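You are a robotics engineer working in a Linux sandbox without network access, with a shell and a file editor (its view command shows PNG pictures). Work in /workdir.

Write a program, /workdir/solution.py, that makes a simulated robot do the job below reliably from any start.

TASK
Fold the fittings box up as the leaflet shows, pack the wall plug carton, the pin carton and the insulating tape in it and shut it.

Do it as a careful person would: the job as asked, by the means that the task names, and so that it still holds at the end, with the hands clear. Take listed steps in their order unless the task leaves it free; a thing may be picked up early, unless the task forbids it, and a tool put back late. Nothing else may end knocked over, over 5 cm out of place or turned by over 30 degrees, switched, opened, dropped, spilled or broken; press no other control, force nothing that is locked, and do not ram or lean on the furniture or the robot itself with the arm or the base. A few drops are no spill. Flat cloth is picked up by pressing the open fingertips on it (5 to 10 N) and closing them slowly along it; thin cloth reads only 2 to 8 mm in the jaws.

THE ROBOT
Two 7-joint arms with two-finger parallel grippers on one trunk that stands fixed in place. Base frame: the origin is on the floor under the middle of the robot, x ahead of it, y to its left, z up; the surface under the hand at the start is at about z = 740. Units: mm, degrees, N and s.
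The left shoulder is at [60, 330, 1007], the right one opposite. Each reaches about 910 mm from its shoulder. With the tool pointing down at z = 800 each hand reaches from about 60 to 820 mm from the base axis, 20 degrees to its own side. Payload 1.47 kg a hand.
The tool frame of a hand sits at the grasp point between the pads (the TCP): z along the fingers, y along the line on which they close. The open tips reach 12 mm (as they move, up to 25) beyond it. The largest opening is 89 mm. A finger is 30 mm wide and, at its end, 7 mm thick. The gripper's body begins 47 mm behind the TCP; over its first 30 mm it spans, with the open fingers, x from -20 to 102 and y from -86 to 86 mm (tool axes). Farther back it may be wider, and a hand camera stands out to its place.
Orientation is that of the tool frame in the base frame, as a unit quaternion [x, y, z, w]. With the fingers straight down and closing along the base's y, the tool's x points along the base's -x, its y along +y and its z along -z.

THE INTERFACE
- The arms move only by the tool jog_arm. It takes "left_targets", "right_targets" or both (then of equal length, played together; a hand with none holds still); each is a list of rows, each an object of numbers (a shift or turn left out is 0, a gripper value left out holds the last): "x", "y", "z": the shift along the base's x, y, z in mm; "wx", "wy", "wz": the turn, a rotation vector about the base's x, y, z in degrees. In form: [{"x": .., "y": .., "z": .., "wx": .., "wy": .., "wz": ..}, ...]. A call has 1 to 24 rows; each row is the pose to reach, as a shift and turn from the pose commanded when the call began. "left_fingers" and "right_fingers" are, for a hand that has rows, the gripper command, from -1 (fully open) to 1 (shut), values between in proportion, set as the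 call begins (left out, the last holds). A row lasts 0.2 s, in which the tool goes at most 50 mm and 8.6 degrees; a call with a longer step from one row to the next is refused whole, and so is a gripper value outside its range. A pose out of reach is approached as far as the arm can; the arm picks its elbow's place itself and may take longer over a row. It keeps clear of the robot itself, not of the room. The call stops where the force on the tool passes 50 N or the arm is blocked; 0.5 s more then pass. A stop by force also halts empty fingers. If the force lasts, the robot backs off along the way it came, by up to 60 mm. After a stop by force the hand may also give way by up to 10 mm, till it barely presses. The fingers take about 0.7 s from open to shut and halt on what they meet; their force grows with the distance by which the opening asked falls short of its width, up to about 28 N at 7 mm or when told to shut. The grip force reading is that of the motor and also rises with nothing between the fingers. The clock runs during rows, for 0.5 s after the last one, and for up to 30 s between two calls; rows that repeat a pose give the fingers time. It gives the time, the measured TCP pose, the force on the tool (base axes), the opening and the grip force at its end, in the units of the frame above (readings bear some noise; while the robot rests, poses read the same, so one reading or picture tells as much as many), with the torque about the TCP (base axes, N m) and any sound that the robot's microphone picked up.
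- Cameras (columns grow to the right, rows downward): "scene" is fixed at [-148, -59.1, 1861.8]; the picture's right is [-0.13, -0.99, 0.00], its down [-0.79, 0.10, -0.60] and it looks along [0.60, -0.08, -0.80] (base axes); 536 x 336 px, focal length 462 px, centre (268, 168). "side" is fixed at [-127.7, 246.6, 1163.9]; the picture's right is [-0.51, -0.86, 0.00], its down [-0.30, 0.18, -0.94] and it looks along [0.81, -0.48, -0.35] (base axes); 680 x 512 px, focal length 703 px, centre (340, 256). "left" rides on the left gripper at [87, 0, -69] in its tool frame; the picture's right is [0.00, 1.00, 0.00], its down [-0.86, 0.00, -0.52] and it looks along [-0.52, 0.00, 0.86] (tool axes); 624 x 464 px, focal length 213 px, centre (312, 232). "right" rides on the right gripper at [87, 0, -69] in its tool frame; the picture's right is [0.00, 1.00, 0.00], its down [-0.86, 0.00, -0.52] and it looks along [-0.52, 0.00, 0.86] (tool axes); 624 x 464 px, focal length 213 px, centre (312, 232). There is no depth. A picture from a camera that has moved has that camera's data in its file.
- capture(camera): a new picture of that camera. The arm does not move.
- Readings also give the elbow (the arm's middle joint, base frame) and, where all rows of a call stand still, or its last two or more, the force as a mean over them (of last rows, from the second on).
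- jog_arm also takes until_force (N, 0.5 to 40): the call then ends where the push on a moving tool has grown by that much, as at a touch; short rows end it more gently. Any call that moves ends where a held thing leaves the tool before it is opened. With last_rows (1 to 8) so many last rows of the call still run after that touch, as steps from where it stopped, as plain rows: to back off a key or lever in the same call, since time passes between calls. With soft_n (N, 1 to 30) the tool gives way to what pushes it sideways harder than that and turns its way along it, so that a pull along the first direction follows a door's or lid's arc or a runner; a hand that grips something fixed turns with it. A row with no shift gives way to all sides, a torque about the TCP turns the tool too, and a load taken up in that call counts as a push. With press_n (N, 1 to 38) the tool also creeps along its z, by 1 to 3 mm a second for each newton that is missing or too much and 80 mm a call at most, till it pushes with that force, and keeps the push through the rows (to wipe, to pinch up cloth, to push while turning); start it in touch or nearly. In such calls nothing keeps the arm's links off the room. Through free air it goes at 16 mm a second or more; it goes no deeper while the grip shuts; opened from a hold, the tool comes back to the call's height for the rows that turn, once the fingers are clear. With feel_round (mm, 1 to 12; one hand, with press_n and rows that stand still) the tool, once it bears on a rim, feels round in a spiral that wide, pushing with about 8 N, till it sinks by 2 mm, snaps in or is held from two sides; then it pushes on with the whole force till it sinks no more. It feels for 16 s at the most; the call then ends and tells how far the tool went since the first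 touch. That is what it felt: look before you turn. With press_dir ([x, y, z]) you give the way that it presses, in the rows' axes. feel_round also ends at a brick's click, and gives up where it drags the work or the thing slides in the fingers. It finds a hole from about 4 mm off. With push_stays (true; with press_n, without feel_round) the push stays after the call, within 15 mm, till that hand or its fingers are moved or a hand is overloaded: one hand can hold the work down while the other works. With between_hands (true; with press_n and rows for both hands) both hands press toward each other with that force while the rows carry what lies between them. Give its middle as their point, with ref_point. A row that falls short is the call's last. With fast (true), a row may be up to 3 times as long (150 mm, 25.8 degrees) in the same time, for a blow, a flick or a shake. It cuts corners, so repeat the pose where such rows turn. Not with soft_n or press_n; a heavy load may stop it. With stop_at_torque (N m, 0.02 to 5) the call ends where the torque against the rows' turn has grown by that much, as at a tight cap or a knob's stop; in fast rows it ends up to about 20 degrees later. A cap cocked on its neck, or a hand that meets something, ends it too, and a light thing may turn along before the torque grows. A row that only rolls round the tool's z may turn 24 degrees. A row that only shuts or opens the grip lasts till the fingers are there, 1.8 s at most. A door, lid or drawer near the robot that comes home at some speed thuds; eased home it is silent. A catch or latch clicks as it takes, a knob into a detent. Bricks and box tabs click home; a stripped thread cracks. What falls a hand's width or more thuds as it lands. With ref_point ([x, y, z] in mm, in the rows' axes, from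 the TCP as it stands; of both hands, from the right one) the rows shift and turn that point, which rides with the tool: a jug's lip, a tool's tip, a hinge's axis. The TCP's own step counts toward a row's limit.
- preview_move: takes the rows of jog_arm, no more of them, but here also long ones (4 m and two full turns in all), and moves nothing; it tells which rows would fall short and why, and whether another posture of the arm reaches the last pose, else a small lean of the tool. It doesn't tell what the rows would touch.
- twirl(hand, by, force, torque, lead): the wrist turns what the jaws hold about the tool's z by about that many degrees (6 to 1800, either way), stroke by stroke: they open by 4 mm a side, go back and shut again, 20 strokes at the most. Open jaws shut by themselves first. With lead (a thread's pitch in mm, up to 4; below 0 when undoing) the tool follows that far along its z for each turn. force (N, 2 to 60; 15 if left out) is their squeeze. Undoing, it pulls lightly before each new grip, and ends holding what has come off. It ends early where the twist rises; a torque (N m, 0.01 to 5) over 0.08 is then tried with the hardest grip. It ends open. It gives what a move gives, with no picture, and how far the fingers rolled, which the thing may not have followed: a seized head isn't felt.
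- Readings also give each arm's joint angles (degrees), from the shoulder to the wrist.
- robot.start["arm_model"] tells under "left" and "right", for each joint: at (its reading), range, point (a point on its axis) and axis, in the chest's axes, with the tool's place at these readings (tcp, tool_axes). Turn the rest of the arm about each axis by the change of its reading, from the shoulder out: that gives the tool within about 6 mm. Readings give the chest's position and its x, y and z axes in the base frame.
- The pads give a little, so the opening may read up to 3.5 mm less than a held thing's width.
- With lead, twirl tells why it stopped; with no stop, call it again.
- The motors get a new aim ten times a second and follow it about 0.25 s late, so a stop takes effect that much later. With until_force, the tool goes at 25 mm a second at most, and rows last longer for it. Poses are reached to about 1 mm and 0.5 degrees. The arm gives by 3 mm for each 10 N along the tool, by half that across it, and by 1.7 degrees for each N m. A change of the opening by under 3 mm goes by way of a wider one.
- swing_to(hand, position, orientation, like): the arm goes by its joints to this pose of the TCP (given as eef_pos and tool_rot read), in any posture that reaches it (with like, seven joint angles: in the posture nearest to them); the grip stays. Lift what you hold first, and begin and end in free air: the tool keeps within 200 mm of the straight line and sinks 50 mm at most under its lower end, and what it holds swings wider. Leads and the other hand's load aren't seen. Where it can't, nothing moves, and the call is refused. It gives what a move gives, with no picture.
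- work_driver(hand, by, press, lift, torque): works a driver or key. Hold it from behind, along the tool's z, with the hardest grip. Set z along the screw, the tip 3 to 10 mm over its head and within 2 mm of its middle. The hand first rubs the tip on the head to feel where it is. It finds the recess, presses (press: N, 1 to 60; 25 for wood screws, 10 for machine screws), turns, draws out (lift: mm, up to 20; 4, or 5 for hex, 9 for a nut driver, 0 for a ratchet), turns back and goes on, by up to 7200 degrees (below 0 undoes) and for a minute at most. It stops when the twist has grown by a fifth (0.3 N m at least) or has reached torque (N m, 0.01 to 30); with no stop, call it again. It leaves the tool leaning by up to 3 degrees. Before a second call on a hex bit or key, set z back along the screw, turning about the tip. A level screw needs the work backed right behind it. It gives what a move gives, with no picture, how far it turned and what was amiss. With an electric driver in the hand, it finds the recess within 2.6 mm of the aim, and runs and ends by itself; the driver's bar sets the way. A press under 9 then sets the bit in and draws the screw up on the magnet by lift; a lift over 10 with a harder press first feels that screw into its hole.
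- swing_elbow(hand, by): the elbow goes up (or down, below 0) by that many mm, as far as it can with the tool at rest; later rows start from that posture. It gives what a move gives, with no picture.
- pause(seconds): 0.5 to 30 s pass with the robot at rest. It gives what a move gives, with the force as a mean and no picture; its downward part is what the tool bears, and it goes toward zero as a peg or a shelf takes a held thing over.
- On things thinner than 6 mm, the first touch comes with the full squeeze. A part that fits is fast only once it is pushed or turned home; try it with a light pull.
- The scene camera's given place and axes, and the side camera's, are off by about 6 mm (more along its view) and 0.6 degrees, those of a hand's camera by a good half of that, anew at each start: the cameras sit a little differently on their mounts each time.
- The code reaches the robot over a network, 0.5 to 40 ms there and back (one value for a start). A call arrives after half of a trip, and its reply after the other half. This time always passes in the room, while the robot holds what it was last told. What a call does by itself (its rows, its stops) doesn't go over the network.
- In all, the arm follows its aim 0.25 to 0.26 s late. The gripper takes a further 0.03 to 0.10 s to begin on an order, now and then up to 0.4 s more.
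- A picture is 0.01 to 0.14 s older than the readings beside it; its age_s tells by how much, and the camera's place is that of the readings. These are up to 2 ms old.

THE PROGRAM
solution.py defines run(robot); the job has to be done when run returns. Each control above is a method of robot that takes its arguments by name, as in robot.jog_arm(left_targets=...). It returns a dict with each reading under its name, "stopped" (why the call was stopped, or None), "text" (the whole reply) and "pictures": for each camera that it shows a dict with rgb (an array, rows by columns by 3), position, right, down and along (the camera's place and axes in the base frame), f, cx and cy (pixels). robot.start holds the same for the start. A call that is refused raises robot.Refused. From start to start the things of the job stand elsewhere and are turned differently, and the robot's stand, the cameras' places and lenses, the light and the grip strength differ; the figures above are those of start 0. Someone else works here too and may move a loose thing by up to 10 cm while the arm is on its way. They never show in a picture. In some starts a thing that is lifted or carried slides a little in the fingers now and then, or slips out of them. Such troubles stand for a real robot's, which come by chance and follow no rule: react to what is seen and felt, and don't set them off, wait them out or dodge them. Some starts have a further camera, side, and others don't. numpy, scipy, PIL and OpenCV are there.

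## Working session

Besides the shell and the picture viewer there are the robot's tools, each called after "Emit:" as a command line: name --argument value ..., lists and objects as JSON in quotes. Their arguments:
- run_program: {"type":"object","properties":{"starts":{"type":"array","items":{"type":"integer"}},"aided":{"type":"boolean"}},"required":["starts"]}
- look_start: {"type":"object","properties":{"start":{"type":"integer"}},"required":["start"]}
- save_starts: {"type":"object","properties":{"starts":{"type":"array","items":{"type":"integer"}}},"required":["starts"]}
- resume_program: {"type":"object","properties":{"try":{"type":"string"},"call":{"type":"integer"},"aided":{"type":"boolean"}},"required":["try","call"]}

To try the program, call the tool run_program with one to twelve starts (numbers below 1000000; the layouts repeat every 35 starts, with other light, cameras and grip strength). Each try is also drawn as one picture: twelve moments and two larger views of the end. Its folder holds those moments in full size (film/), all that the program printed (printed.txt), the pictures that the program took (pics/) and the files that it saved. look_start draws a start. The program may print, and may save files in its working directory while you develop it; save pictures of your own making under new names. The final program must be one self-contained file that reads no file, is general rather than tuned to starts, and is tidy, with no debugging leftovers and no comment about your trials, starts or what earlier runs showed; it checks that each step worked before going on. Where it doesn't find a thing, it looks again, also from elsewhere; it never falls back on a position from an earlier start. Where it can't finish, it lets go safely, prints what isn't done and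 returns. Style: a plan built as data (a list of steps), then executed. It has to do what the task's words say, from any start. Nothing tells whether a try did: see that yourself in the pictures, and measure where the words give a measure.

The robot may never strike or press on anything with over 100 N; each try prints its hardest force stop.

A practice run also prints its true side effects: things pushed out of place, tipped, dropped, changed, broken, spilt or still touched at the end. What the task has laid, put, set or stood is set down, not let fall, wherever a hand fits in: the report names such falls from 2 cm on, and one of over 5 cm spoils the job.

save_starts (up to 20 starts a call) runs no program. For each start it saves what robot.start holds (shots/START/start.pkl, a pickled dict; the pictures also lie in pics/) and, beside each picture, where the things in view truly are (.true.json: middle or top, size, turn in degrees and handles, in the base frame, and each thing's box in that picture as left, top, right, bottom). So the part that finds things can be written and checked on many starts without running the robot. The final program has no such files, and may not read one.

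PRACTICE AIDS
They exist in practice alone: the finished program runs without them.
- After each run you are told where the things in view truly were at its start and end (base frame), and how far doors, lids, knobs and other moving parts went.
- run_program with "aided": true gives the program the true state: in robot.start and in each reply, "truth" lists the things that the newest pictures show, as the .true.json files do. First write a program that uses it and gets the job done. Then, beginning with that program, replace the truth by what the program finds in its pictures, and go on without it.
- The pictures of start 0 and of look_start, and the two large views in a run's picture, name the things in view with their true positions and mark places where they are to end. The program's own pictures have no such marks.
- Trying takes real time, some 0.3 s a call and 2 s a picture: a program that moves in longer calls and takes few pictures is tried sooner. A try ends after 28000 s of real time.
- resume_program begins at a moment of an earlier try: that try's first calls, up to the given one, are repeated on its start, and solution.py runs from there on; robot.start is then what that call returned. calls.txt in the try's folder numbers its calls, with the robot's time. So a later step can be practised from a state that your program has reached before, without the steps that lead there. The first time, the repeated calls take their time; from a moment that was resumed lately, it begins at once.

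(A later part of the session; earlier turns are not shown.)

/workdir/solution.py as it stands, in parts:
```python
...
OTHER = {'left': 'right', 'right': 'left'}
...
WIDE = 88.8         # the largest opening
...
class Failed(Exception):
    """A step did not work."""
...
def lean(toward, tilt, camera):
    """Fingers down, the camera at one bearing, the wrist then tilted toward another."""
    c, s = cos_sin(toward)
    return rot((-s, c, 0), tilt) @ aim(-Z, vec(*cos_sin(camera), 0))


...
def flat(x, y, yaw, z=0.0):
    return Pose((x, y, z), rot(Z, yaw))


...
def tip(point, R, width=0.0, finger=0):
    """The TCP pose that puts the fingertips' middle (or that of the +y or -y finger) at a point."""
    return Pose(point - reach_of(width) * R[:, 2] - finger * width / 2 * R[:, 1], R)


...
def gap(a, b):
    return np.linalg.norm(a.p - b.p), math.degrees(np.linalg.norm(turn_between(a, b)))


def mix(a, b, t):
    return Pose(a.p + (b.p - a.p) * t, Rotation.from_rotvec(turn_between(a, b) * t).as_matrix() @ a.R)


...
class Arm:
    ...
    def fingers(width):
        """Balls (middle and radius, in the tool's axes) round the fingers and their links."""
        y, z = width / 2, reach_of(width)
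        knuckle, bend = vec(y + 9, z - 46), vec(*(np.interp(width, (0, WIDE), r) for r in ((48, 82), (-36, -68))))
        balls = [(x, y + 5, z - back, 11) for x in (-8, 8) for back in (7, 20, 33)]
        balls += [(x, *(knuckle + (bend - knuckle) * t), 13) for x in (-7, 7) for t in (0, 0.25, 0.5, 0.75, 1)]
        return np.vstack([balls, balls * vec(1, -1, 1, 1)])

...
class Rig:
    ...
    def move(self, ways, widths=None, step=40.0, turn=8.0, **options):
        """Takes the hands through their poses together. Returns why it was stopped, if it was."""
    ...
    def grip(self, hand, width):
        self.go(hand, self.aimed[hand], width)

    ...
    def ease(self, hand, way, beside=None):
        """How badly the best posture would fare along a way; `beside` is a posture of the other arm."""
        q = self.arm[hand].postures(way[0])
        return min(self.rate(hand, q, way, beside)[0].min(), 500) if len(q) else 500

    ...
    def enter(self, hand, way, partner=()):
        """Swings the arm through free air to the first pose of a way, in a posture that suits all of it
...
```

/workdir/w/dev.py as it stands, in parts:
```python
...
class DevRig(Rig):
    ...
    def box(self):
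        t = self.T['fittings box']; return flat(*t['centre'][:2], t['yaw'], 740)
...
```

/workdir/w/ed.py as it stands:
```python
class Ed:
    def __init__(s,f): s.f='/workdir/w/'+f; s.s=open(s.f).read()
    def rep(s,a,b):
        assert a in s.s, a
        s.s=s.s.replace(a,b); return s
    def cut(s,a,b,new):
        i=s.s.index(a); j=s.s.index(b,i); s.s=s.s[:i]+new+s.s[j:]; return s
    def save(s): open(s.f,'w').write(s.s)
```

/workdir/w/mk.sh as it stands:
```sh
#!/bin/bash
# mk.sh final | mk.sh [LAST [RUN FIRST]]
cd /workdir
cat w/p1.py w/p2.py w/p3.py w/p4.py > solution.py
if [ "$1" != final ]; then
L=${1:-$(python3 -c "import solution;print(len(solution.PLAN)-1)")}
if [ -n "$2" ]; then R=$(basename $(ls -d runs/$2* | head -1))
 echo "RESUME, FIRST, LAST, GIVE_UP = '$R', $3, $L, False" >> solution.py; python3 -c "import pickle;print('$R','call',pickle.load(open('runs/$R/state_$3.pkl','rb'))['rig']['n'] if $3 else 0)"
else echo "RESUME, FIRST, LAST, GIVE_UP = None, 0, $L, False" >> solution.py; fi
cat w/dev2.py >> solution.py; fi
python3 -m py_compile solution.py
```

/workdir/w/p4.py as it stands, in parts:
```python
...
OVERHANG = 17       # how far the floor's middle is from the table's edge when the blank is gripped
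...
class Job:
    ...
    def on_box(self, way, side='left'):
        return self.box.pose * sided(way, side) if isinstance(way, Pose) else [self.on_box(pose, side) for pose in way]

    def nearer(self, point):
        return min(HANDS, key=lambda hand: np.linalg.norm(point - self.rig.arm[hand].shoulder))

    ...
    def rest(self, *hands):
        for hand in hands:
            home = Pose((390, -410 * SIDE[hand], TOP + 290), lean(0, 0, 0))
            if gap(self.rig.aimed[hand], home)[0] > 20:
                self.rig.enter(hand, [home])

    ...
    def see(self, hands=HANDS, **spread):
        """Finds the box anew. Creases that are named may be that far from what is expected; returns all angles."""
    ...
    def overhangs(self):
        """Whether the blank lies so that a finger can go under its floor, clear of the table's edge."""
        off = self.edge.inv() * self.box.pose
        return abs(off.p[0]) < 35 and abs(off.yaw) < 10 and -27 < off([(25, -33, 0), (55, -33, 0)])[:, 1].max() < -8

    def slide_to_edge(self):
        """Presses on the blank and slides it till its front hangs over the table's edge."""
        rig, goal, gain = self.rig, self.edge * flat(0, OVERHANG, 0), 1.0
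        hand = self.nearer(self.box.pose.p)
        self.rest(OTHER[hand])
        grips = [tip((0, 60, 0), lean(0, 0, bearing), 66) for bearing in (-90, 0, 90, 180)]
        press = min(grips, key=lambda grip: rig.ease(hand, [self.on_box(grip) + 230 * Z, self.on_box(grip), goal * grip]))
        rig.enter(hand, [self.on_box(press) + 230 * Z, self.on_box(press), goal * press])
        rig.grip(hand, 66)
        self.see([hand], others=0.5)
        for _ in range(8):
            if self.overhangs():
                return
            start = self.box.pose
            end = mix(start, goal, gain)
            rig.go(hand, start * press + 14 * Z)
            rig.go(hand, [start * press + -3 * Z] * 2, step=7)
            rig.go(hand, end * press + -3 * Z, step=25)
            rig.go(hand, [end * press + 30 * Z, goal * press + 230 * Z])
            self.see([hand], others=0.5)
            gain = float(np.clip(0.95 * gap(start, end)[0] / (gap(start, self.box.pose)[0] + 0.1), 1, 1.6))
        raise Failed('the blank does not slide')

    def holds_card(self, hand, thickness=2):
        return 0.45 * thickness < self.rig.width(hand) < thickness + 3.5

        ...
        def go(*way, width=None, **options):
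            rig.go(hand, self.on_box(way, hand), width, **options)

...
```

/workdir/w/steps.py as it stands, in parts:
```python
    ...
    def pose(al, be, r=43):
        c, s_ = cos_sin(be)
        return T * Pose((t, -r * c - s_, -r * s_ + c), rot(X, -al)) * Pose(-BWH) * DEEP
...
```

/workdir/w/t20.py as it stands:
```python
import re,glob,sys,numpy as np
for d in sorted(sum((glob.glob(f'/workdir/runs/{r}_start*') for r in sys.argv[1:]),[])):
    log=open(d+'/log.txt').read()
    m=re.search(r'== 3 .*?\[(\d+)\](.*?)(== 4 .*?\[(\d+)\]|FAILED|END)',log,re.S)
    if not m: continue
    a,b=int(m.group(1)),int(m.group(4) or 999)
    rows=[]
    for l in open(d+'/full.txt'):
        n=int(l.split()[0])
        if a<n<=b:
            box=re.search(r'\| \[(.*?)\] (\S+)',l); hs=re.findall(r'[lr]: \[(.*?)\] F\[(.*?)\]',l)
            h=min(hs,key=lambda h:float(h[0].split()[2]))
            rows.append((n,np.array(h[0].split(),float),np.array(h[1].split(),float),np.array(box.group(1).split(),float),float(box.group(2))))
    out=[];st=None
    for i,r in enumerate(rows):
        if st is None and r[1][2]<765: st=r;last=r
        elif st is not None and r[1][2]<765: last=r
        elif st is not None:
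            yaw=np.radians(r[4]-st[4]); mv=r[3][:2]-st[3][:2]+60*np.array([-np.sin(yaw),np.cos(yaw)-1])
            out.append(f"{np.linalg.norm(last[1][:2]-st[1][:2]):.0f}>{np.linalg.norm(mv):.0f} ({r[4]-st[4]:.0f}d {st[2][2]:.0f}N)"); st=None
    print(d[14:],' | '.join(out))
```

```bash
cd /workdir; python3 - <<'E'
import sys; sys.path.insert(0,'w')
from ed import Ed
e=Ed('p4.py')
e.cut("    def slide_to_edge(self):","    def holds_card",'''    def slide_to_edge(self):
        """Presses on the blank and slides it till its front hangs over the table's edge. The card lags behind the fingers."""
        rig, goal = self.rig, self.edge * flat(0, OVERHANG - 5, 0)
        hand = self.nearer(self.box.pose.p)
        self.rest(OTHER[hand])
        grips = [tip((0, 70, 0), lean(0, 0, bearing), WIDE) for bearing in (-90, 0, 90, 180)]
        press = min(grips, key=lambda grip: rig.ease(hand, [self.on_box(grip) + 230 * Z, self.on_box(grip), goal * grip]))
        rig.enter(hand, [self.on_box(press) + 230 * Z, self.on_box(press), goal * press])
        rig.grip(hand, WIDE)
        self.see([hand], others=0.5)
        for gain in (1.1, 1.25, 1.25, 1.25, 1.5, 1.5, 1.5, 1.5, 1.5):
            if self.overhangs():
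                return
            start = self.box.pose
            end = mix(start, goal, gain + 4 / max(*gap(start, goal), 4))
            rig.go(hand, start * press + 14 * Z)
            if not rig.move({hand: [start * press + -2 * Z] * 2}, step=7):
                rig.move({hand: end * press + -2 * Z}, step=25)
            rig.go(hand, [rig.aimed[hand] + 33 * Z, goal * press + 230 * Z])
            self.see([hand], others=0.5)
        raise Failed('the blank does not slide')

''')
e.rep("abs(off.yaw) < 10 and -27 <","abs(off.yaw) < 10 and -33 <")
e.save()
E
w/mk.sh 7 && grep -n "WIDE) for bearing" solution.py
```

```text
1356:        grips = [tip((0, 70, 0), lean(0, 0, bearing), WIDE) for bearing in (-90, 0, 90, 180)]
```

Emit:
run_program --starts '[89,99,101,124,92]' --aided true

```text
start 89: the program ran to its end; ended at 159 s after 87 calls; force stops 0; side effects: fit box front is still touched; picture: runs/058_start89/film.png
truly, at the start (base frame, mm): fittings box middle [539.0, -199.0, 741.0], turned -24.0 degrees; wall plug carton middle [465.0, 35.0, 749.0], turned 36.0 degrees; fittings box inside top [541.0, -195.0, 742.0], turned -24.0 degrees; pin carton middle [863.0, -334.0, 748.0], turned 10.0 degrees; insulating tape middle [540.0, 124.0, 748.0], turned 103.0 degrees; fittings box front wall middle [509.0, -267.0, 741.0], turned to 0.0 degrees (shut 90.0, open 0.0); fittings box right front ear middle [600.0, -306.0, 741.0], turned to -0.0 degrees (shut 90.0, open 0.0); fittings box left lid wing middle [516.0, -26.0, 741.0], turned to 0.0 degrees (shut 90.0, open 0.0); fittings box left back ear middle [478.0, -92.0, 741.0], turned to 0.0 degrees (shut 90.0, open 0.0); fittings box left front ear middle [419.0, -225.0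, 741.0], turned to -0.0 degrees (shut 90.0, open 0.0); fittings box tuck flap middle [628.0, 0.0, 741.0], turned to -0.0 degrees (shut 90.0, open 0.0); fittings box right outer wall middle [637.0, -242.0, 741.0], turned to -0.0 degrees (shut 90.0, open 0.0); fittings box lid middle [599.0, -64.0, 741.0], turned to -0.0 degrees (shut 90.0, open 0.0); fittings box right wall top middle [663.0, -254.0, 741.0], turned to -0.0 degrees (shut 90.0, open 0.0); fittings box right inner wall middle [688.0, -265.0, 741.0], turned to -0.0 degrees (shut 90.0, open 0.0); fittings box left inner wall middle [390.0, -133.0, 741.0], turned to -0.0 degrees (shut 90.0, open 0.0)
truly, at the end (base frame, mm): fittings box middle [458.0, -109.0, 741.0], turned -74.0 degrees; wall plug carton middle [597.0, 28.0, 749.0], turned -7.0 degrees; fittings box inside top [461.0, -108.0, 742.0], turned -74.0 degrees; pin carton middle [863.0, -334.0, 748.0], turned 10.0 degrees; insulating tape middle [571.0, 169.0, 748.0], turned 109.0 degrees; fittings box right front ear middle [438.0, -218.0, 766.0], turned to 0.0 degrees (shut 90.0, open 0.0); fittings box front wall middle [411.0, -123.0, 767.0], turned to 89.3 degrees (shut 90.0, open 0.0); fittings box right outer wall middle [487.0, -212.0, 741.0], turned to 0.3 degrees (shut 90.0, open 0.0); fittings box right wall top middle [495.0, -240.0, 741.0], turned to 0.0 degrees (shut 90.0, open 0.0); fittings box right back ear middle [539.0, -189.0, 764.0], turned to 0.2 degrees (shut 90.0, open 0.0); fittings box back wall middle [512.0, -94.0, 766.0], turned to 71.8 degrees (shut 90.0, open 0.0); fittings box right inner wall middle [502.0, -266.0, 742.0], turned to 0.0 degrees (shut 90.0, open 0.0); fittings box right lid wing middle [560.0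, -175.0, 836.0], turned to 0.2 degrees (shut 90.0, open 0.0); fittings box lid middle [535.0, -87.0, 835.0], turned to -0.2 degrees (shut 90.0, open 0.0); fittings box left front ear middle [383.0, -28.0, 766.0], turned to -0.0 degrees (shut 90.0, open 0.0); fittings box left outer wall middle [428.0, -7.0, 741.0], turned to 0.3 degrees (shut 90.0, open 0.0)
truly, parts that move: fittings box front wall turns from 90 (shut) to 0 (open) degrees: 0 at the start, -0.6 to 89.3 on the way, 89.3 at the end; fittings box right front ear turns from 90 (shut) to 0 (open) degrees: -0 at the start, -0 to -0 on the way, 0 at the end; fittings box left lid wing turns from 90 (shut) to 0 (open) degrees: 0 at the start, 0 to 0.2 on the way, 0.2 at the end; fittings box left back ear turns from 90 (shut) to 0 (open) degrees: 0 at the start, 0 to 0.6 on the way, 0.6 at the end; fittings box left front ear turns from 90 (shut) to 0 (open) degrees: -0 at the start, -0 to -0 on the way, -0 at the end; fittings box tuck flap turns from 90 (shut) to 0 (open) degrees: -0 at the start, -0 to 0.5 on the way, 0.5 at the end; fittings box right outer wall turns from 90 (shut) to 0 (open) degrees: -0 at the start, -1.7 to 0.3 on the way, 0.3 at the end; fittings box lid turns from 90 (shut) to 0 (open) degrees: -0 at the start, -0.2 to 0.3 on the way, -0.2 at the end
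END BW=72 FW=89 | [0 1 1] 0 tilt 0

start 99: the program ran to its end; ended at 159 s after 89 calls; force stops 0; side effects: fit box front is still touched; picture: runs/058_start99/film.png
truly, at the start (base frame, mm): fittings box middle [494.0, -88.0, 741.0], turned -71.0 degrees; wall plug carton middle [442.0, 77.0, 751.0], turned -105.0 degrees; fittings box inside top [497.0, -86.0, 742.0], turned -71.0 degrees; pin carton middle [875.0, -199.0, 748.0], turned 18.0 degrees; insulating tape middle [553.0, 135.0, 748.0], turned -97.0 degrees; fittings box right inner wall middle [547.0, -242.0, 741.0], turned to -0.0 degrees (shut 90.0, open 0.0); fittings box right wall top middle [538.0, -216.0, 741.0], turned to -0.0 degrees (shut 90.0, open 0.0); fittings box right back ear middle [595.0, -158.0, 741.0], turned to 0.0 degrees (shut 90.0, open 0.0); fittings box right outer wall middle [528.0, -189.0, 741.0], turned to -0.0 degrees (shut 90.0, open 0.0); fittings box right lid wing middle [664.0, -126.0, 741.0], turned to 0.0 degrees (shut 90.0, open 0.0); fittings box right front ear middle [457.0, -205.0, 741.0], turned to -0.0 degrees (shut 90.0, open 0.0); fittings box left inner wall middle [440.0, 66.0, 741.0], turned to -0.0 degrees (shut 90.0, open 0.0); fittings box back wall middle [564.0, -63.0, 741.0], turned to -0.0 degrees (shut 90.0, open 0.0); fittings box left wall top middle [449.0, 40.0, 741.0], turned to -0.0 degrees (shut 90.0, open 0.0); fittings box lid middle [633.0, -39.0, 741.0], turned to -0.0 degrees (shut 90.0, open 0.0); fittings box front wall middle [423.0, -112.0, 741.0], turned to 0.0 degrees (shut 90.0, open 0.0)
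truly, at the end (base frame, mm): fittings box middle [471.0, -95.0, 742.0], turned -74.0 degrees; wall plug carton middle [527.0, 227.0, 749.0], turned -133.0 degrees; fittings box inside top [475.0, -94.0, 743.0], turned -74.0 degrees; pin carton middle [875.0, -199.0, 748.0], turned 18.0 degrees; insulating tape middle [597.0, 129.0, 748.0], turned -96.0 degrees; fittings box right front ear middle [452.0, -204.0, 767.0], turned to 0.0 degrees (shut 90.0, open 0.0); fittings box front wall middle [424.0, -109.0, 769.0], turned to 88.4 degrees (shut 90.0, open 0.0); fittings box right outer wall middle [501.0, -198.0, 742.0], turned to 0.5 degrees (shut 90.0, open 0.0); fittings box right wall top middle [509.0, -226.0, 742.0], turned to -0.0 degrees (shut 90.0, open 0.0); fittings box right back ear middle [553.0, -175.0, 764.0], turned to 0.3 degrees (shut 90.0, open 0.0); fittings box back wall middle [526.0, -80.0, 766.0], turned to 71.5 degrees (shut 90.0, open 0.0); fittings box right inner wall middle [516.0, -252.0, 743.0], turned to -0.1 degrees (shut 90.0, open 0.0); fittings box right lid wing middle [576.0, -161.0, 836.0], turned to 0.5 degrees (shut 90.0, open 0.0); fittings box lid middle [550.0, -73.0, 835.0], turned to -0.4 degrees (shut 90.0, open 0.0); fittings box left front ear middle [397.0, -13.0, 767.0], turned to 0.4 degrees (shut 90.0, open 0.0); fittings box left outer wall middle [442.0, 7.0, 742.0], turned to 0.1 degrees (shut 90.0, open 0.0)
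truly, parts that move: fittings box right inner wall turns from 90 (shut) to 0 (open) degrees: -0 at the start, -0.1 to -0 on the way, -0.1 at the end; fittings box right wall top turns from 90 (shut) to 0 (open) degrees: -0 at the start, -0 to -0 on the way, -0 at the end; fittings box right back ear turns from 90 (shut) to 0 (open) degrees: 0 at the start, -0.3 to 0.5 on the way, 0.3 at the end; fittings box right outer wall turns from 90 (shut) to 0 (open) degrees: -0 at the start, -1.8 to 0.5 on the way, 0.5 at the end; fittings box right lid wing turns from 90 (shut) to 0 (open) degrees: 0 at the start, 0 to 0.5 on the way, 0.5 at the end; fittings box right front ear turns from 90 (shut) to 0 (open) degrees: -0 at the start, -0 to -0 on the way, 0 at the end; fittings box left inner wall turns from 90 (shut) to 0 (open) degrees: -0 at the start, -0 to -0 on the way, -0 at the end; fittings box back wall turns from 90 (shut) to 0 (open) degrees: -0 at the start, -0 to 141 on the way, 71.5 at the end
END BW=72 FW=88 | [ 0 -1  2] 0 tilt 1

start 101: the program ran to its end; ended at 134 s after 74 calls; force stops 0; side effects: fit box front is still touched; picture: runs/058_start101/film.png
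truly, at the start (base frame, mm): fittings box middle [603.0, -82.0, 741.0], turned -10.0 degrees; wall plug carton middle [604.0, 256.0, 749.0], turned -70.0 degrees; fittings box inside top [604.0, -78.0, 742.0], turned -10.0 degrees; pin carton middle [816.0, -307.0, 748.0], turned 113.0 degrees; insulating tape middle [515.0, 186.0, 748.0], turned -5.0 degrees; fittings box left inner wall middle [442.0, -55.0, 741.0], turned to -0.0 degrees (shut 90.0, open 0.0); fittings box left lid wing middle [538.0, 80.0, 741.0], turned to 0.0 degrees (shut 90.0, open 0.0); fittings box left wall top middle [470.0, -59.0, 741.0], turned to -0.0 degrees (shut 90.0, open 0.0); fittings box left front ear middle [493.0, -137.0, 741.0], turned to -0.0 degrees (shut 90.0, open 0.0); fittings box left outer wall middle [497.0, -64.0, 741.0], turned to -0.0 degrees (shut 90.0, open 0.0); fittings box left back ear middle [518.0, 6.0, 741.0], turned to 0.0 degrees (shut 90.0, open 0.0); fittings box tuck flap middle [640.0, 133.0, 741.0], turned to -0.0 degrees (shut 90.0, open 0.0); fittings box lid middle [628.0, 63.0, 741.0], turned to -0.0 degrees (shut 90.0, open 0.0); fittings box front wall middle [590.0, -155.0, 741.0], turned to 0.0 degrees (shut 90.0, open 0.0); fittings box back wall middle [616.0, -9.0, 741.0], turned to -0.0 degrees (shut 90.0, open 0.0)
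truly, at the end (base frame, mm): fittings box middle [488.0, -51.0, 741.0], turned -74.0 degrees; wall plug carton middle [604.0, 256.0, 749.0], turned -70.0 degrees; fittings box inside top [492.0, -50.0, 742.0], turned -74.0 degrees; pin carton middle [816.0, -307.0, 748.0], turned 113.0 degrees; insulating tape middle [622.0, 144.0, 748.0], turned -56.0 degrees; fittings box front wall middle [442.0, -65.0, 767.0], turned to 89.6 degrees (shut 90.0, open 0.0); fittings box right front ear middle [469.0, -160.0, 765.0], turned to 0.0 degrees (shut 90.0, open 0.0); fittings box right outer wall middle [517.0, -154.0, 741.0], turned to 0.3 degrees (shut 90.0, open 0.0); fittings box right wall top middle [525.0, -182.0, 741.0], turned to -0.0 degrees (shut 90.0, open 0.0); fittings box right back ear middle [570.0, -132.0, 764.0], turned to 0.1 degrees (shut 90.0, open 0.0); fittings box back wall middle [543.0, -36.0, 766.0], turned to 70.9 degrees (shut 90.0, open 0.0); fittings box right inner wall middle [533.0, -208.0, 741.0], turned to 0.0 degrees (shut 90.0, open 0.0); fittings box right lid wing middle [592.0, -117.0, 836.0], turned to 0.3 degrees (shut 90.0, open 0.0); fittings box lid middle [567.0, -29.0, 835.0], turned to -0.3 degrees (shut 90.0, open 0.0); fittings box left front ear middle [415.0, 31.0, 765.0], turned to 0.3 degrees (shut 90.0, open 0.0); fittings box left outer wall middle [459.0, 52.0, 741.0], turned to 0.0 degrees (shut 90.0, open 0.0)
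truly, parts that move: fittings box left inner wall turns from 90 (shut) to 0 (open) degrees: -0 at the start, -0 to -0 on the way, 0 at the end; fittings box left lid wing turns from 90 (shut) to 0 (open) degrees: 0 at the start, 0 to 0.4 on the way, 0.4 at the end; fittings box left wall top turns from 90 (shut) to 0 (open) degrees: -0 at the start, -0 to -0 on the way, 0 at the end; fittings box left front ear turns from 90 (shut) to 0 (open) degrees: -0 at the start, -0 to 0.3 on the way, 0.3 at the end; fittings box left outer wall turns from 90 (shut) to 0 (open) degrees: -0 at the start, -0.2 to -0 on the way, 0 at the end; fittings box left back ear turns from 90 (shut) to 0 (open) degrees: 0 at the start, 0 to 0.8 on the way, 0.8 at the end; fittings box tuck flap turns from 90 (shut) to 0 (open) degrees: -0 at the start, -0 to 0.4 on the way, 0.4 at the end; fittings box lid turns from 90 (shut) to 0 (open) degrees: -0 at the start, -0.3 to 0.4 on the way, -0.3 at the end
END BW=71 FW=90 | [2 0 1] 0 tilt 0

start 124: the program ran to its end; ended at 169 s after 87 calls; force stops 0; side effects: fit box front is still touched; picture: runs/058_start124/film.png
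truly, at the start (base frame, mm): fittings box middle [539.0, -199.0, 741.0], turned -24.0 degrees; wall plug carton middle [465.0, 35.0, 749.0], turned 36.0 degrees; fittings box inside top [541.0, -195.0, 742.0], turned -24.0 degrees; pin carton middle [863.0, -334.0, 748.0], turned 10.0 degrees; insulating tape middle [540.0, 124.0, 748.0], turned 103.0 degrees; fittings box left front ear middle [419.0, -225.0, 741.0], turned to -0.0 degrees (shut 90.0, open 0.0); fittings box front wall middle [509.0, -267.0, 741.0], turned to 0.0 degrees (shut 90.0, open 0.0); fittings box left lid wing middle [516.0, -26.0, 741.0], turned to 0.0 degrees (shut 90.0, open 0.0); fittings box left outer wall middle [441.0, -155.0, 741.0], turned to -0.0 degrees (shut 90.0, open 0.0); fittings box left wall top middle [415.0, -144.0, 741.0], turned to -0.0 degrees (shut 90.0, open 0.0); fittings box left inner wall middle [390.0, -133.0, 741.0], turned to -0.0 degrees (shut 90.0, open 0.0); fittings box right front ear middle [600.0, -306.0, 741.0], turned to -0.0 degrees (shut 90.0, open 0.0); fittings box left back ear middle [478.0, -92.0, 741.0], turned to 0.0 degrees (shut 90.0, open 0.0); fittings box tuck flap middle [628.0, 0.0, 741.0], turned to -0.0 degrees (shut 90.0, open 0.0); fittings box right outer wall middle [637.0, -242.0, 741.0], turned to -0.0 degrees (shut 90.0, open 0.0); fittings box lid middle [599.0, -64.0, 741.0], turned to -0.0 degrees (shut 90.0, open 0.0)
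truly, at the end (base frame, mm): fittings box middle [459.0, -110.0, 742.0], turned -74.0 degrees; wall plug carton middle [584.0, 183.0, 749.0], turned 6.0 degrees; fittings box inside top [462.0, -109.0, 743.0], turned -74.0 degrees; pin carton middle [863.0, -334.0, 748.0], turned 10.0 degrees; insulating tape middle [598.0, -1.0, 748.0], turned 45.0 degrees; fittings box right front ear middle [438.0, -219.0, 767.0], turned to 0.0 degrees (shut 90.0, open 0.0); fittings box front wall middle [412.0, -124.0, 768.0], turned to 88.7 degrees (shut 90.0, open 0.0); fittings box right outer wall middle [487.0, -213.0, 742.0], turned to 0.5 degrees (shut 90.0, open 0.0); fittings box right wall top middle [495.0, -241.0, 742.0], turned to -0.0 degrees (shut 90.0, open 0.0); fittings box right back ear middle [540.0, -191.0, 764.0], turned to 0.1 degrees (shut 90.0, open 0.0); fittings box back wall middle [513.0, -95.0, 766.0], turned to 71.6 degrees (shut 90.0, open 0.0); fittings box right inner wall middle [503.0, -267.0, 742.0], turned to 0.0 degrees (shut 90.0, open 0.0); fittings box right lid wing middle [562.0, -177.0, 836.0], turned to 0.2 degrees (shut 90.0, open 0.0); fittings box lid middle [537.0, -89.0, 835.0], turned to -0.1 degrees (shut 90.0, open 0.0); fittings box left front ear middle [385.0, -28.0, 767.0], turned to 0.1 degrees (shut 90.0, open 0.0); fittings box left outer wall middle [430.0, -7.0, 742.0], turned to 0.1 degrees (shut 90.0, open 0.0)
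truly, parts that move: fittings box left front ear turns from 90 (shut) to 0 (open) degrees: -0 at the start, -0 to 0.1 on the way, 0.1 at the end; fittings box front wall turns from 90 (shut) to 0 (open) degrees: 0 at the start, -0.8 to 88.7 on the way, 88.7 at the end; fittings box left lid wing turns from 90 (shut) to 0 (open) degrees: 0 at the start, 0 to 0.3 on the way, 0.3 at the end; fittings box left outer wall turns from 90 (shut) to 0 (open) degrees: -0 at the start, -1.2 to 0.3 on the way, 0.1 at the end; fittings box left wall top turns from 90 (shut) to 0 (open) degrees: -0 at the start, -0 to -0 on the way, 0 at the end; fittings box left inner wall turns from 90 (shut) to 0 (open) degrees: -0 at the start, -0 to -0 on the way, 0 at the end; fittings box right front ear turns from 90 (shut) to 0 (open) degrees: -0 at the start, -0 to -0 on the way, 0 at the end; fittings box left back ear turns from 90 (shut) to 0 (open) degrees: 0 at the start, 0 to 0.5 on the way, 0.5 at the end
END BW=72 FW=89 | [1 1 2] 0 tilt 1

start 92: the program ran to its end; ended at 179 s after 101 calls; force stops 0; side effects: fit box front is still touched; picture: runs/058_start92/film.png
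truly, at the start (base frame, mm): fittings box middle [596.0, -184.0, 741.0], turned -19.0 degrees; wall plug carton middle [515.0, 103.0, 749.0], turned 124.0 degrees; fittings box inside top [597.0, -181.0, 742.0], turned -19.0 degrees; pin carton middle [816.0, -196.0, 748.0], turned -72.0 degrees; insulating tape middle [449.0, 11.0, 748.0], turned 5.0 degrees; fittings box left lid wing middle [557.0, -14.0, 741.0], turned to 0.0 degrees (shut 90.0, open 0.0); fittings box left back ear middle [525.0, -84.0, 741.0], turned to 0.0 degrees (shut 90.0, open 0.0); fittings box left inner wall middle [441.0, -132.0, 741.0], turned to -0.0 degrees (shut 90.0, open 0.0); fittings box left wall top middle [468.0, -141.0, 741.0], turned to -0.0 degrees (shut 90.0, open 0.0); fittings box tuck flap middle [665.0, 22.0, 741.0], turned to -0.0 degrees (shut 90.0, open 0.0); fittings box lid middle [643.0, -44.0, 741.0], turned to -0.0 degrees (shut 90.0, open 0.0); fittings box left outer wall middle [494.0, -150.0, 741.0], turned to -0.0 degrees (shut 90.0, open 0.0); fittings box back wall middle [620.0, -114.0, 741.0], turned to -0.0 degrees (shut 90.0, open 0.0); fittings box left front ear middle [479.0, -222.0, 741.0], turned to -0.0 degrees (shut 90.0, open 0.0); fittings box right lid wing middle [730.0, -72.0, 741.0], turned to 0.0 degrees (shut 90.0, open 0.0); fittings box front wall middle [572.0, -255.0, 741.0], turned to 0.0 degrees (shut 90.0, open 0.0)
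truly, at the end (base frame, mm): fittings box middle [474.0, -96.0, 741.0], turned -74.0 degrees; wall plug carton middle [615.0, 79.0, 749.0], turned 174.0 degrees; fittings box inside top [478.0, -95.0, 742.0], turned -74.0 degrees; pin carton middle [816.0, -196.0, 748.0], turned -72.0 degrees; insulating tape middle [560.0, 220.0, 748.0], turned 81.0 degrees; fittings box right front ear middle [454.0, -205.0, 765.0], turned to 0.0 degrees (shut 90.0, open 0.0); fittings box front wall middle [427.0, -110.0, 767.0], turned to 89.2 degrees (shut 90.0, open 0.0); fittings box right outer wall middle [503.0, -199.0, 741.0], turned to 0.2 degrees (shut 90.0, open 0.0); fittings box right wall top middle [510.0, -227.0, 741.0], turned to -0.0 degrees (shut 90.0, open 0.0); fittings box right back ear middle [555.0, -177.0, 764.0], turned to 0.1 degrees (shut 90.0, open 0.0); fittings box back wall middle [529.0, -81.0, 766.0], turned to 70.8 degrees (shut 90.0, open 0.0); fittings box right inner wall middle [518.0, -253.0, 741.0], turned to -0.0 degrees (shut 90.0, open 0.0); fittings box right lid wing middle [577.0, -162.0, 836.0], turned to 0.5 degrees (shut 90.0, open 0.0); fittings box lid middle [552.0, -74.0, 835.0], turned to -0.2 degrees (shut 90.0, open 0.0); fittings box left front ear middle [400.0, -14.0, 765.0], turned to -0.0 degrees (shut 90.0, open 0.0); fittings box left outer wall middle [445.0, 7.0, 741.0], turned to 0.0 degrees (shut 90.0, open 0.0)
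truly, parts that move: fittings box left lid wing turns from 90 (shut) to 0 (open) degrees: 0 at the start, 0 to 0.2 on the way, 0.2 at the end; fittings box left back ear turns from 90 (shut) to 0 (open) degrees: 0 at the start, 0 to 0.4 on the way, 0.4 at the end; fittings box left inner wall turns from 90 (shut) to 0 (open) degrees: -0 at the start, -0 to -0 on the way, -0 at the end; fittings box left wall top turns from 90 (shut) to 0 (open) degrees: -0 at the start, -0 to -0 on the way, -0 at the end; fittings box tuck flap turns from 90 (shut) to 0 (open) degrees: -0 at the start, -0 to 0.5 on the way, 0.5 at the end; fittings box lid turns from 90 (shut) to 0 (open) degrees: -0 at the start, -0.2 to 0.4 on the way, -0.2 at the end; fittings box left outer wall turns from 90 (shut) to 0 (open) degrees: -0 at the start, -0 to 0.2 on the way, 0 at the end; fittings box back wall turns from 90 (shut) to 0 (open) degrees: -0 at the start, -0 to 141 on the way, 70.8 at the end
END BW=71 FW=89 | [2 1 1] 0 tilt 0
```

```bash
cd /workdir; python3 w/t20.py 058; grep -h stopped runs/058*/log.txt | cut -c1-120; python3 - <<'E'
import re
for s,n in ((99,0),):
    for l in open(f'/workdir/runs/058_start{s}/full.txt').readlines()[24:44]:
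        m=re.match(r'(\d+ \w+ \d+).*\|(.*?)tilt.* r: (.*?w[\d.]+)',l); print(m.group(1),m.group(2),m.group(3))
E
```

```text
058_start101 157>96 (-16d 5N) | 56>43 (-15d 8N)
058_start124 110>63 (-12d 6N) | 45>28 (-6d 6N)
058_start89 110>71 (-11d 7N) | 35>32 (-9d 8N)
058_start92 114>77 (-13d 7N) | 32>27 (-12d 7N)
058_start99 102>64 (10d 8N) | 39>31 (7d 9N)
31 swing_to 70  [ 0 -1  1] -0  [561. -64. 982.] F[ 0. -1.  0.] w0.1
32 jog_arm 72  [ 0 -1  1] -0  [560. -64. 982.] F[-0.  0. -0.] w88.9
33 pause 72  [ 0 -1  1] -0  [560. -64. 982.] F[ 0. -0.  0.] w88.9
35 jog_arm 74  [ 0 -1  1] 0  [563. -65. 767.] F[-1. -0.  0.] w88.9
36 jog_arm 76  [0 0 1] 0  [561. -65. 754.] F[-0. -1.  8.] w88.9
37 jog_arm 77  [ 60 -38   1] 10  [ 532. -163.  754.] F[-0.  2.  6.] w89.7
38 jog_arm 79  [ 60 -39   1] 10  [ 534. -154.  982.] F[0. 0. 1.] w88.9
39 pause 80  [ 60 -39   1] 10  [ 534. -154.  982.] F[-0. -0. -0.] w88.9
41 jog_arm 82  [-1 -1  1] 0  [ 541. -123.  767.] F[ 1.  1. -0.] w88.9
42 jog_arm 84  [0 0 1] 0  [ 542. -123.  754.] F[-2.  1.  9.] w89.3
43 jog_arm 85  [ 29 -18   1] 7  [ 535. -161.  754.] F[0. 2. 5.] w89.9
44 jog_arm 86  [ 30 -20   1] 7  [ 537. -155.  985.] F[1. 1. 0.] w89.0
45 pause 88  [ 30 -20   1] 7  [ 538. -155.  985.] F[-0. -0.  0.] w89.0
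47 swing_to 96  [ 0 -1  1] -1  [ 390. -411. 1030.] F[-1. -0.  1.] w89.0
48 swing_to 99  [ 0 -1  1] -1  [ 390. -410. 1030.] F[ 0.  0. -0.] w89.0
49 jog_arm 100  [ 0 -1  1] -1  [ 390. -410. 1030.] F[-0.  0.  0.] w89.0
50 pause 101  [ 0 -1  1] -1  [ 390. -410. 1030.] F[0. 0. 0.] w89.0
52 jog_arm 102  [ 0 -1  1] -1  [ 390. -410. 1030.] F[-1. -0.  0.] w89.0
53 jog_arm 104  [ 0 -1  1] -1  [ 390. -410. 1030.] F[-0.  1.  0.] w89.0
54 jog_arm 106  [ 0 -1  1] -1  [ 390. -410. 1030.] F[-0. -0. -0.] w89.0
```

```bash
cd /workdir; sed -i 's/press + -2 \* Z/press + -3 * Z/g' w/p4.py; cp w/p4.py w/p4_058.py; cp w/p2.py w/p2_058.py; cp w/p3.py w/p3_058.py; cat w/m4.py; cat w/m5.py; cat w/m6.py; cat w/mall.sh w/flt.sh; ls shots/13 shots/13/pics; nproc
```

```text
# kinematic mock of the whole job with perfect sight: m4.py N.. [-v] [-n new places] [-q skip folding]
exec(open("/workdir/w/lay.py").read().split("if __na"+"me__")[0])
F=frames()
class MockJob(Job):
    def survey(s):
        T=Pose(*F[s.n][:2]); s.M.T=T; t=truth(s.n); b=t['fittings box']; s.box=Box(flat(*b['centre'][:2],b['yaw'],TOP)); s.eyes.table=lambda *a:T; s.eyes.stand=lambda *a:F[s.n][2]; s.note_room(None); s.M.L=F[s.n][2]
        for k in THINGS: s.things[k]=flat(*t[k]['centre'][:2],t[k]['yaw'],TOP)
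        s.rest('left')
        for hand in ('right','left'):
            for how in ((-65,310),(65,240)): s.rig.enter(hand,[s.lookout(hand,s.box.pose(0,40,0),*how)])
            s.rest(hand)
        s.eyes.view=lambda *a:type('V',(),{'shift_of':lambda *a:0,'support':lambda *a:1})(); s.eyes.fullest=lambda v,b,g:(0,Box(b.pose,b.folds|({} if b.folds['lid'] else {'back':76}))); s.eyes.folded=lambda *a:True
        s.eyes.thing=lambda v,th,z,w:s.things[[k for k in THINGS if THINGS[k] is th][0]]
    def choose_places(s):
        f=f'/workdir/w/cache/{s.n}.pkl'
        if '-n' in sys.argv or not os.path.exists(f):
            super().choose_places(); s.costs=[round(sum(s.rig.ease(h,[P*p for p in w]) for h,w in W)) for P,W in ((s.folding,FOLDING),(s.closing,CLOSING))]+[round(s.rig.ease('right',s.edge_way(s.edge*flat(0,OVERHANG,0),s.edge)))]
            pickle.dump([(p.p,p.R) for p in (s.folding,s.closing,s.edge)]+[s.costs],open(f,'wb'))
        *P,s.costs=pickle.load(open(f,'rb')); s.folding,s.closing,s.edge=[Pose(*p) for p in P]
    def parking(s,*a):
        t=time.time(); r=super().parking(*a); OUT.append(f'park/{time.time()-t:.0f}s'); return r
    def packing(s,*a):
        r=super().packing(*a)
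        if a[-1]==300: OUT.append(f'pack{r[0]:.0f}'+(f'{r[1][0].hand[0]}{r[1][1]:+d}/{r[1][2]:.0f}' if r[1] else ''))
        return r
    def see(s,hands=HANDS,**k):
        if s.step=='slide_to_edge':
            s.k=getattr(s,'k',0)+1
            if s.k>1: s.box.pose=s.edge*flat(0,18,0)
        s.views=[s.eyes.view()]*2; s.settle(s.box.pose); return s.box.folds
    def holds_card(s,*a): return True
    def bring(s,c,route):
        m=min(s.table.inv()(p.p)[:2].min() for p in route)
        if m<22: OUT.append(f'edge{m:.0f}')
        return super().bring(c,route)
    def take(s,c,route):
        s.a=s.things[c.name]; s.rig.hold=c.width; return super().take(c,route)
    def set_down(s,c,place,play):
        r=super().set_down(c,place,play); width=s.rig.hold; s.rig.hold=None; name=c.name
        tilt=math.degrees(math.acos(-c.grasp.R[2,2])); s.moves.append((name,s.things[name]))
        if play>10 or VERB: OUT.append(f"[{name[:3]} {c.hand[0]}{round(tilt)} w{width} "+'>'.join('%d,%d'%tuple(s.table.inv()(p.p)[:2].round()) for p in (s.a,s.things[name]))+']')
        return r
class MockRig(Rig):
    hold=None
    def width(s,h): return max(s.hold or 0,super().width(h))
    def call(s,c,**a): s.clicks+=1; return super().call(c,**a)
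    def ranked_postures(s,h,way,pa):
        q,c=super().ranked_postures(h,way,pa)
        if c[0]>75: OUT.append(f'P{h[0]}{round(c[0])}'+(str(np.round(np.degrees(q[0])).astype(int)) if VERB else ''))
        return q,c
def report(s,i):
    lim={'arms':10,'leaf':12,'wall':20,'tab':5,'base':8,'reach':8,'dq':-45,'swingz':20}
    bad=' '.join(f'{k}={round(v)}' for k,v in s.worst.items() if v<lim.get(k,lim.get(k[1:],5))); s.reset()
    if bad or OUT or VERB: LINE.append(f'<{i}> '+' '.join(OUT+[bad])+(' '+' '.join(str(np.round(np.degrees(s.q[h])).astype(int)) for h in HANDS)+'\n' if VERB else ''))
    OUT.clear()
VERB='-v' in sys.argv; Rig0=Rig; Rig=MockRig; OUT=[]; os.makedirs('/workdir/w/cache',exist_ok=True)
if __name__=='__main__':
  for n in [int(a) for a in sys.argv[1:] if a[0]!='-']:
    M=Mock(n); j=MockJob(M); j.n=n; j.M=M; j.moves=[]; t0=time.time(); LINE=[]
    for i,(title,f,*a) in enumerate(PLAN):
        j.step=f.__name__
        try: getattr(j,f.__name__)(*a)
        except Failed as e: OUT.append(f'FAILED {e}'); report(M,i); break
        if j.step=='choose_places': LINE.append(f'#{n} W {j.folding.p[0]:.0f},{j.folding.p[1]:.0f},{j.folding.yaw:.0f} C {j.closing.p[0]:.0f},{j.closing.p[1]:.0f},{j.closing.yaw:.0f} e{j.table.inv()(j.edge.p)[0]:.0f} {j.costs}')
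        report(M,i)
    print(*LINE,f'sim {M.t:.0f} cpu {time.time()-t0:.0f}',flush=True)
# margins of the folding steps over W: m5.py N x,x y,y yaw,yaw
exec(open('/workdir/w/m4.py').read().split("if __name__")[0])
import copy
n=int(sys.argv[1]); xs,ys,yaws=[[int(v) for v in a.lstrip('=').split(',')] for a in sys.argv[2:5]]
class R2(MockRig):
    def ranked_postures(s,h,way,pa):
        q,c=Rig0.ranked_postures(s,h,way,pa); COST.append(c[0]); return q,c
Rig=R2; COST=[]
for yaw in yaws:
  for x in xs:
    row=[]
    for y in ys:
        M=Mock(n); j=MockJob(M); j.n=n; j.M=M; j.moves=[]; j.step=''; T=Pose(*F[n][:2]); M.T=T; M.L=F[n][2]; j.eyes.table=lambda *a:T; j.eyes.stand=lambda *a:F[n][2]; j.eyes.folded=lambda *a:True
        W=flat(x,y,yaw,TOP); j.box=Box(W,{'back':76}); j.note_room(None); j.folding=j.closing=W; t,d=T.inv()(W.p)[:2]
        if d<45 or t<60: row.append(' '*27); continue
        try:
            j.rest(*HANDS); j.edge=T*flat(np.clip(t+100,260,400),0,0); j.box.pose=j.edge*flat(0,20,0)
            if n in (2,3,20,21): j.edge=T*flat(t,0,0); j.box.pose=j.edge*flat(0,20,0)
            j.rig.enter('right',j.edge_way(j.box.pose,j.edge)); j.rig.go('right',j.edge_way(j.box.pose,j.edge)[:-5]); COST.clear(); M.reset()
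            for title,f,*a in PLAN[7:15]: getattr(j,f.__name__)(*a)
            w=M.worst; g=lambda *k:min([v for q,v in w.items() if any(x in q for x in k)],default=15)
            row.append(f"{max(COST):3.0f} a{g('arms'):3.0f} J{g('J'):2.0f} r{min(g('leaf','wall','base'),99):3.0f} e{g('reach'):3.0f} {'M' if g('MISS')<0 else ' '}|")
        except Failed as e: row.append(f'{str(e)[:25]:26s}|')
    print(yaw,x,*row,flush=True)
# cost breakdown: m6.py N [x,y,yaw [cx,cy,cyaw [edge]]]
exec(open('/workdir/w/m4.py').read().split("if __name__")[0])
import inspect
src=open('/workdir/w/p2.py').read(); import textwrap
exec(textwrap.dedent(src[src.index('    def rate('):src.index('    def ease(')]).replace('return worst.sum(0) + askew, q','return np.vstack([worst,askew])'))
class R2(MockRig):
    def ranked_postures(s,h,way,pa):
        q,c=Rig0.ranked_postures(s,h,way,pa); r=rate(s,h,q[:1],way)[:,0]
        if c[0]>LIM: print('    ',h[0],round(c[0]),dict(zip(('miss','lim','spd','crowd','askew','sw+partner'),np.round(np.r_[r,c[0]-r.sum()]).astype(int).tolist())),np.round(np.degrees(q[0])).astype(int))
        return q,c
class J2(MockJob):
    def easiest(s,options,ways,count=200):
        options=list(options)
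        if s.step=='pack' and count==12 and os.environ.get('PK'):
            for c,(h,way,*_) in options:
                q=s.rig.arm[h].postures(way[0]); r=rate(s.rig,h,q,way) if len(q) else np.zeros((5,1)); k=r.sum(0).argmin()
                print('       opt',h,round(way[0].yaw),round(c),r[:,k].round(),np.degrees(q[k]).round() if len(q) else '',s.box.pose.inv()(way[0].p).round())
        return super().easiest(options,ways,count)
MockJob=J2
Rig=R2; LIM=float(os.environ.get('LIM',45))
n=int(sys.argv[1]); M=Mock(n); j=MockJob(M); j.n=n; j.M=M; j.moves=[]; LINE=[]
for i,(title,f,*a) in enumerate(PLAN):
    j.step=f.__name__
    if i==1 and len(sys.argv)>2:
        g=lambda k:flat(*map(float,sys.argv[min(k,len(sys.argv)-1)].split(',')),TOP); j.folding,j.closing=g(2),g(3); j.edge=j.table*flat(float(sys.argv[4]) if len(sys.argv)>4 else 340,0,0); continue
    try: getattr(j,f.__name__)(*a)
    except Failed as e: print('FAILED',i,e); break
    finally:
        report(M,i)
        if LINE: print(LINE.pop(),*[np.round(np.degrees(M.q[h])).astype(int) for h in HANDS])
#!/bin/bash
# mall.sh "flags" N..   (two processes)
cd /workdir/w; export OMP_NUM_THREADS=1 OPENBLAS_NUM_THREADS=1; f=$1; shift
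printf '%s\n' "$@" | xargs -P2 -I{} python3 m4.py {} $f 2>&1
sed -E 's/ [lr]J7=[0-9]//g; s/ [lr]base=[-0-9]*//g; s/ park\/[0-9]s//g; s/ pack[0-4]?[0-9][lr][-+]1\/-?[0-9]+//g; s/ P[lr][0-9]{2}\b//g; s/ pack300//g; s/<[0-9]+> +(<|sim)/\1/g; s/<[0-9]+> +(<|sim)/\1/g; s/<[0-9]+> +(<|sim)/\1/g; s/ +/ /g'
shots/13:
pics
start.pkl

shots/13/pics:
000_left.json
000_left.png
000_left.true.json
000_right.json
000_right.png
000_right.true.json
000_scene.json
000_scene.png
000_scene.true.json
000_side.json
000_side.png
000_side.true.json
2
```

Emit:
look_start --start 13

```text
time: 0.0
left_eef_pos: [423.4, 481.0, 1013.8]
left_tool_rot: [0.0, 1.0, 0.0, 0.0]
left_ft_force: [-0.1, 0.7, -0.1]
left_ft_torque: [0.0, 0.01, 0.01]
left_gripper_width: 89.1
left_gripper_force: 0.2
left_joint angles: [-47.8, -17.6, 22.4, 125.7, 7.0, 70.8, 151.3]
left_elbow: [46.6, 284.8, 1300.5]
right_eef_pos: [455.1, 84.8, 978.5]
right_tool_rot: [0.0, 1.0, 0.0, 0.0]
right_ft_force: [-0.7, -0.9, -0.6]
right_ft_torque: [0.01, 0.03, 0.01]
right_gripper_width: 88.9
right_gripper_force: 0.0
right_joint angles: [43.3, 19.7, 3.7, 89.6, -1.3, 70.7, -132.7]
right_elbow: [164.7, -225.4, 1266.2]
chest position: [0.1, -0.1, 1006.9]
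chest axes: [[1.0, 0.0, 0.0], [0.0, 1.0, 0.0], [0.0, 0.0, 1.0]]
pictures: runs/059_start13/pics/000_scene.png, runs/059_start13/pics/000_right.png, runs/059_start13/pics/000_left.png, runs/059_start13/pics/000_side.png
```

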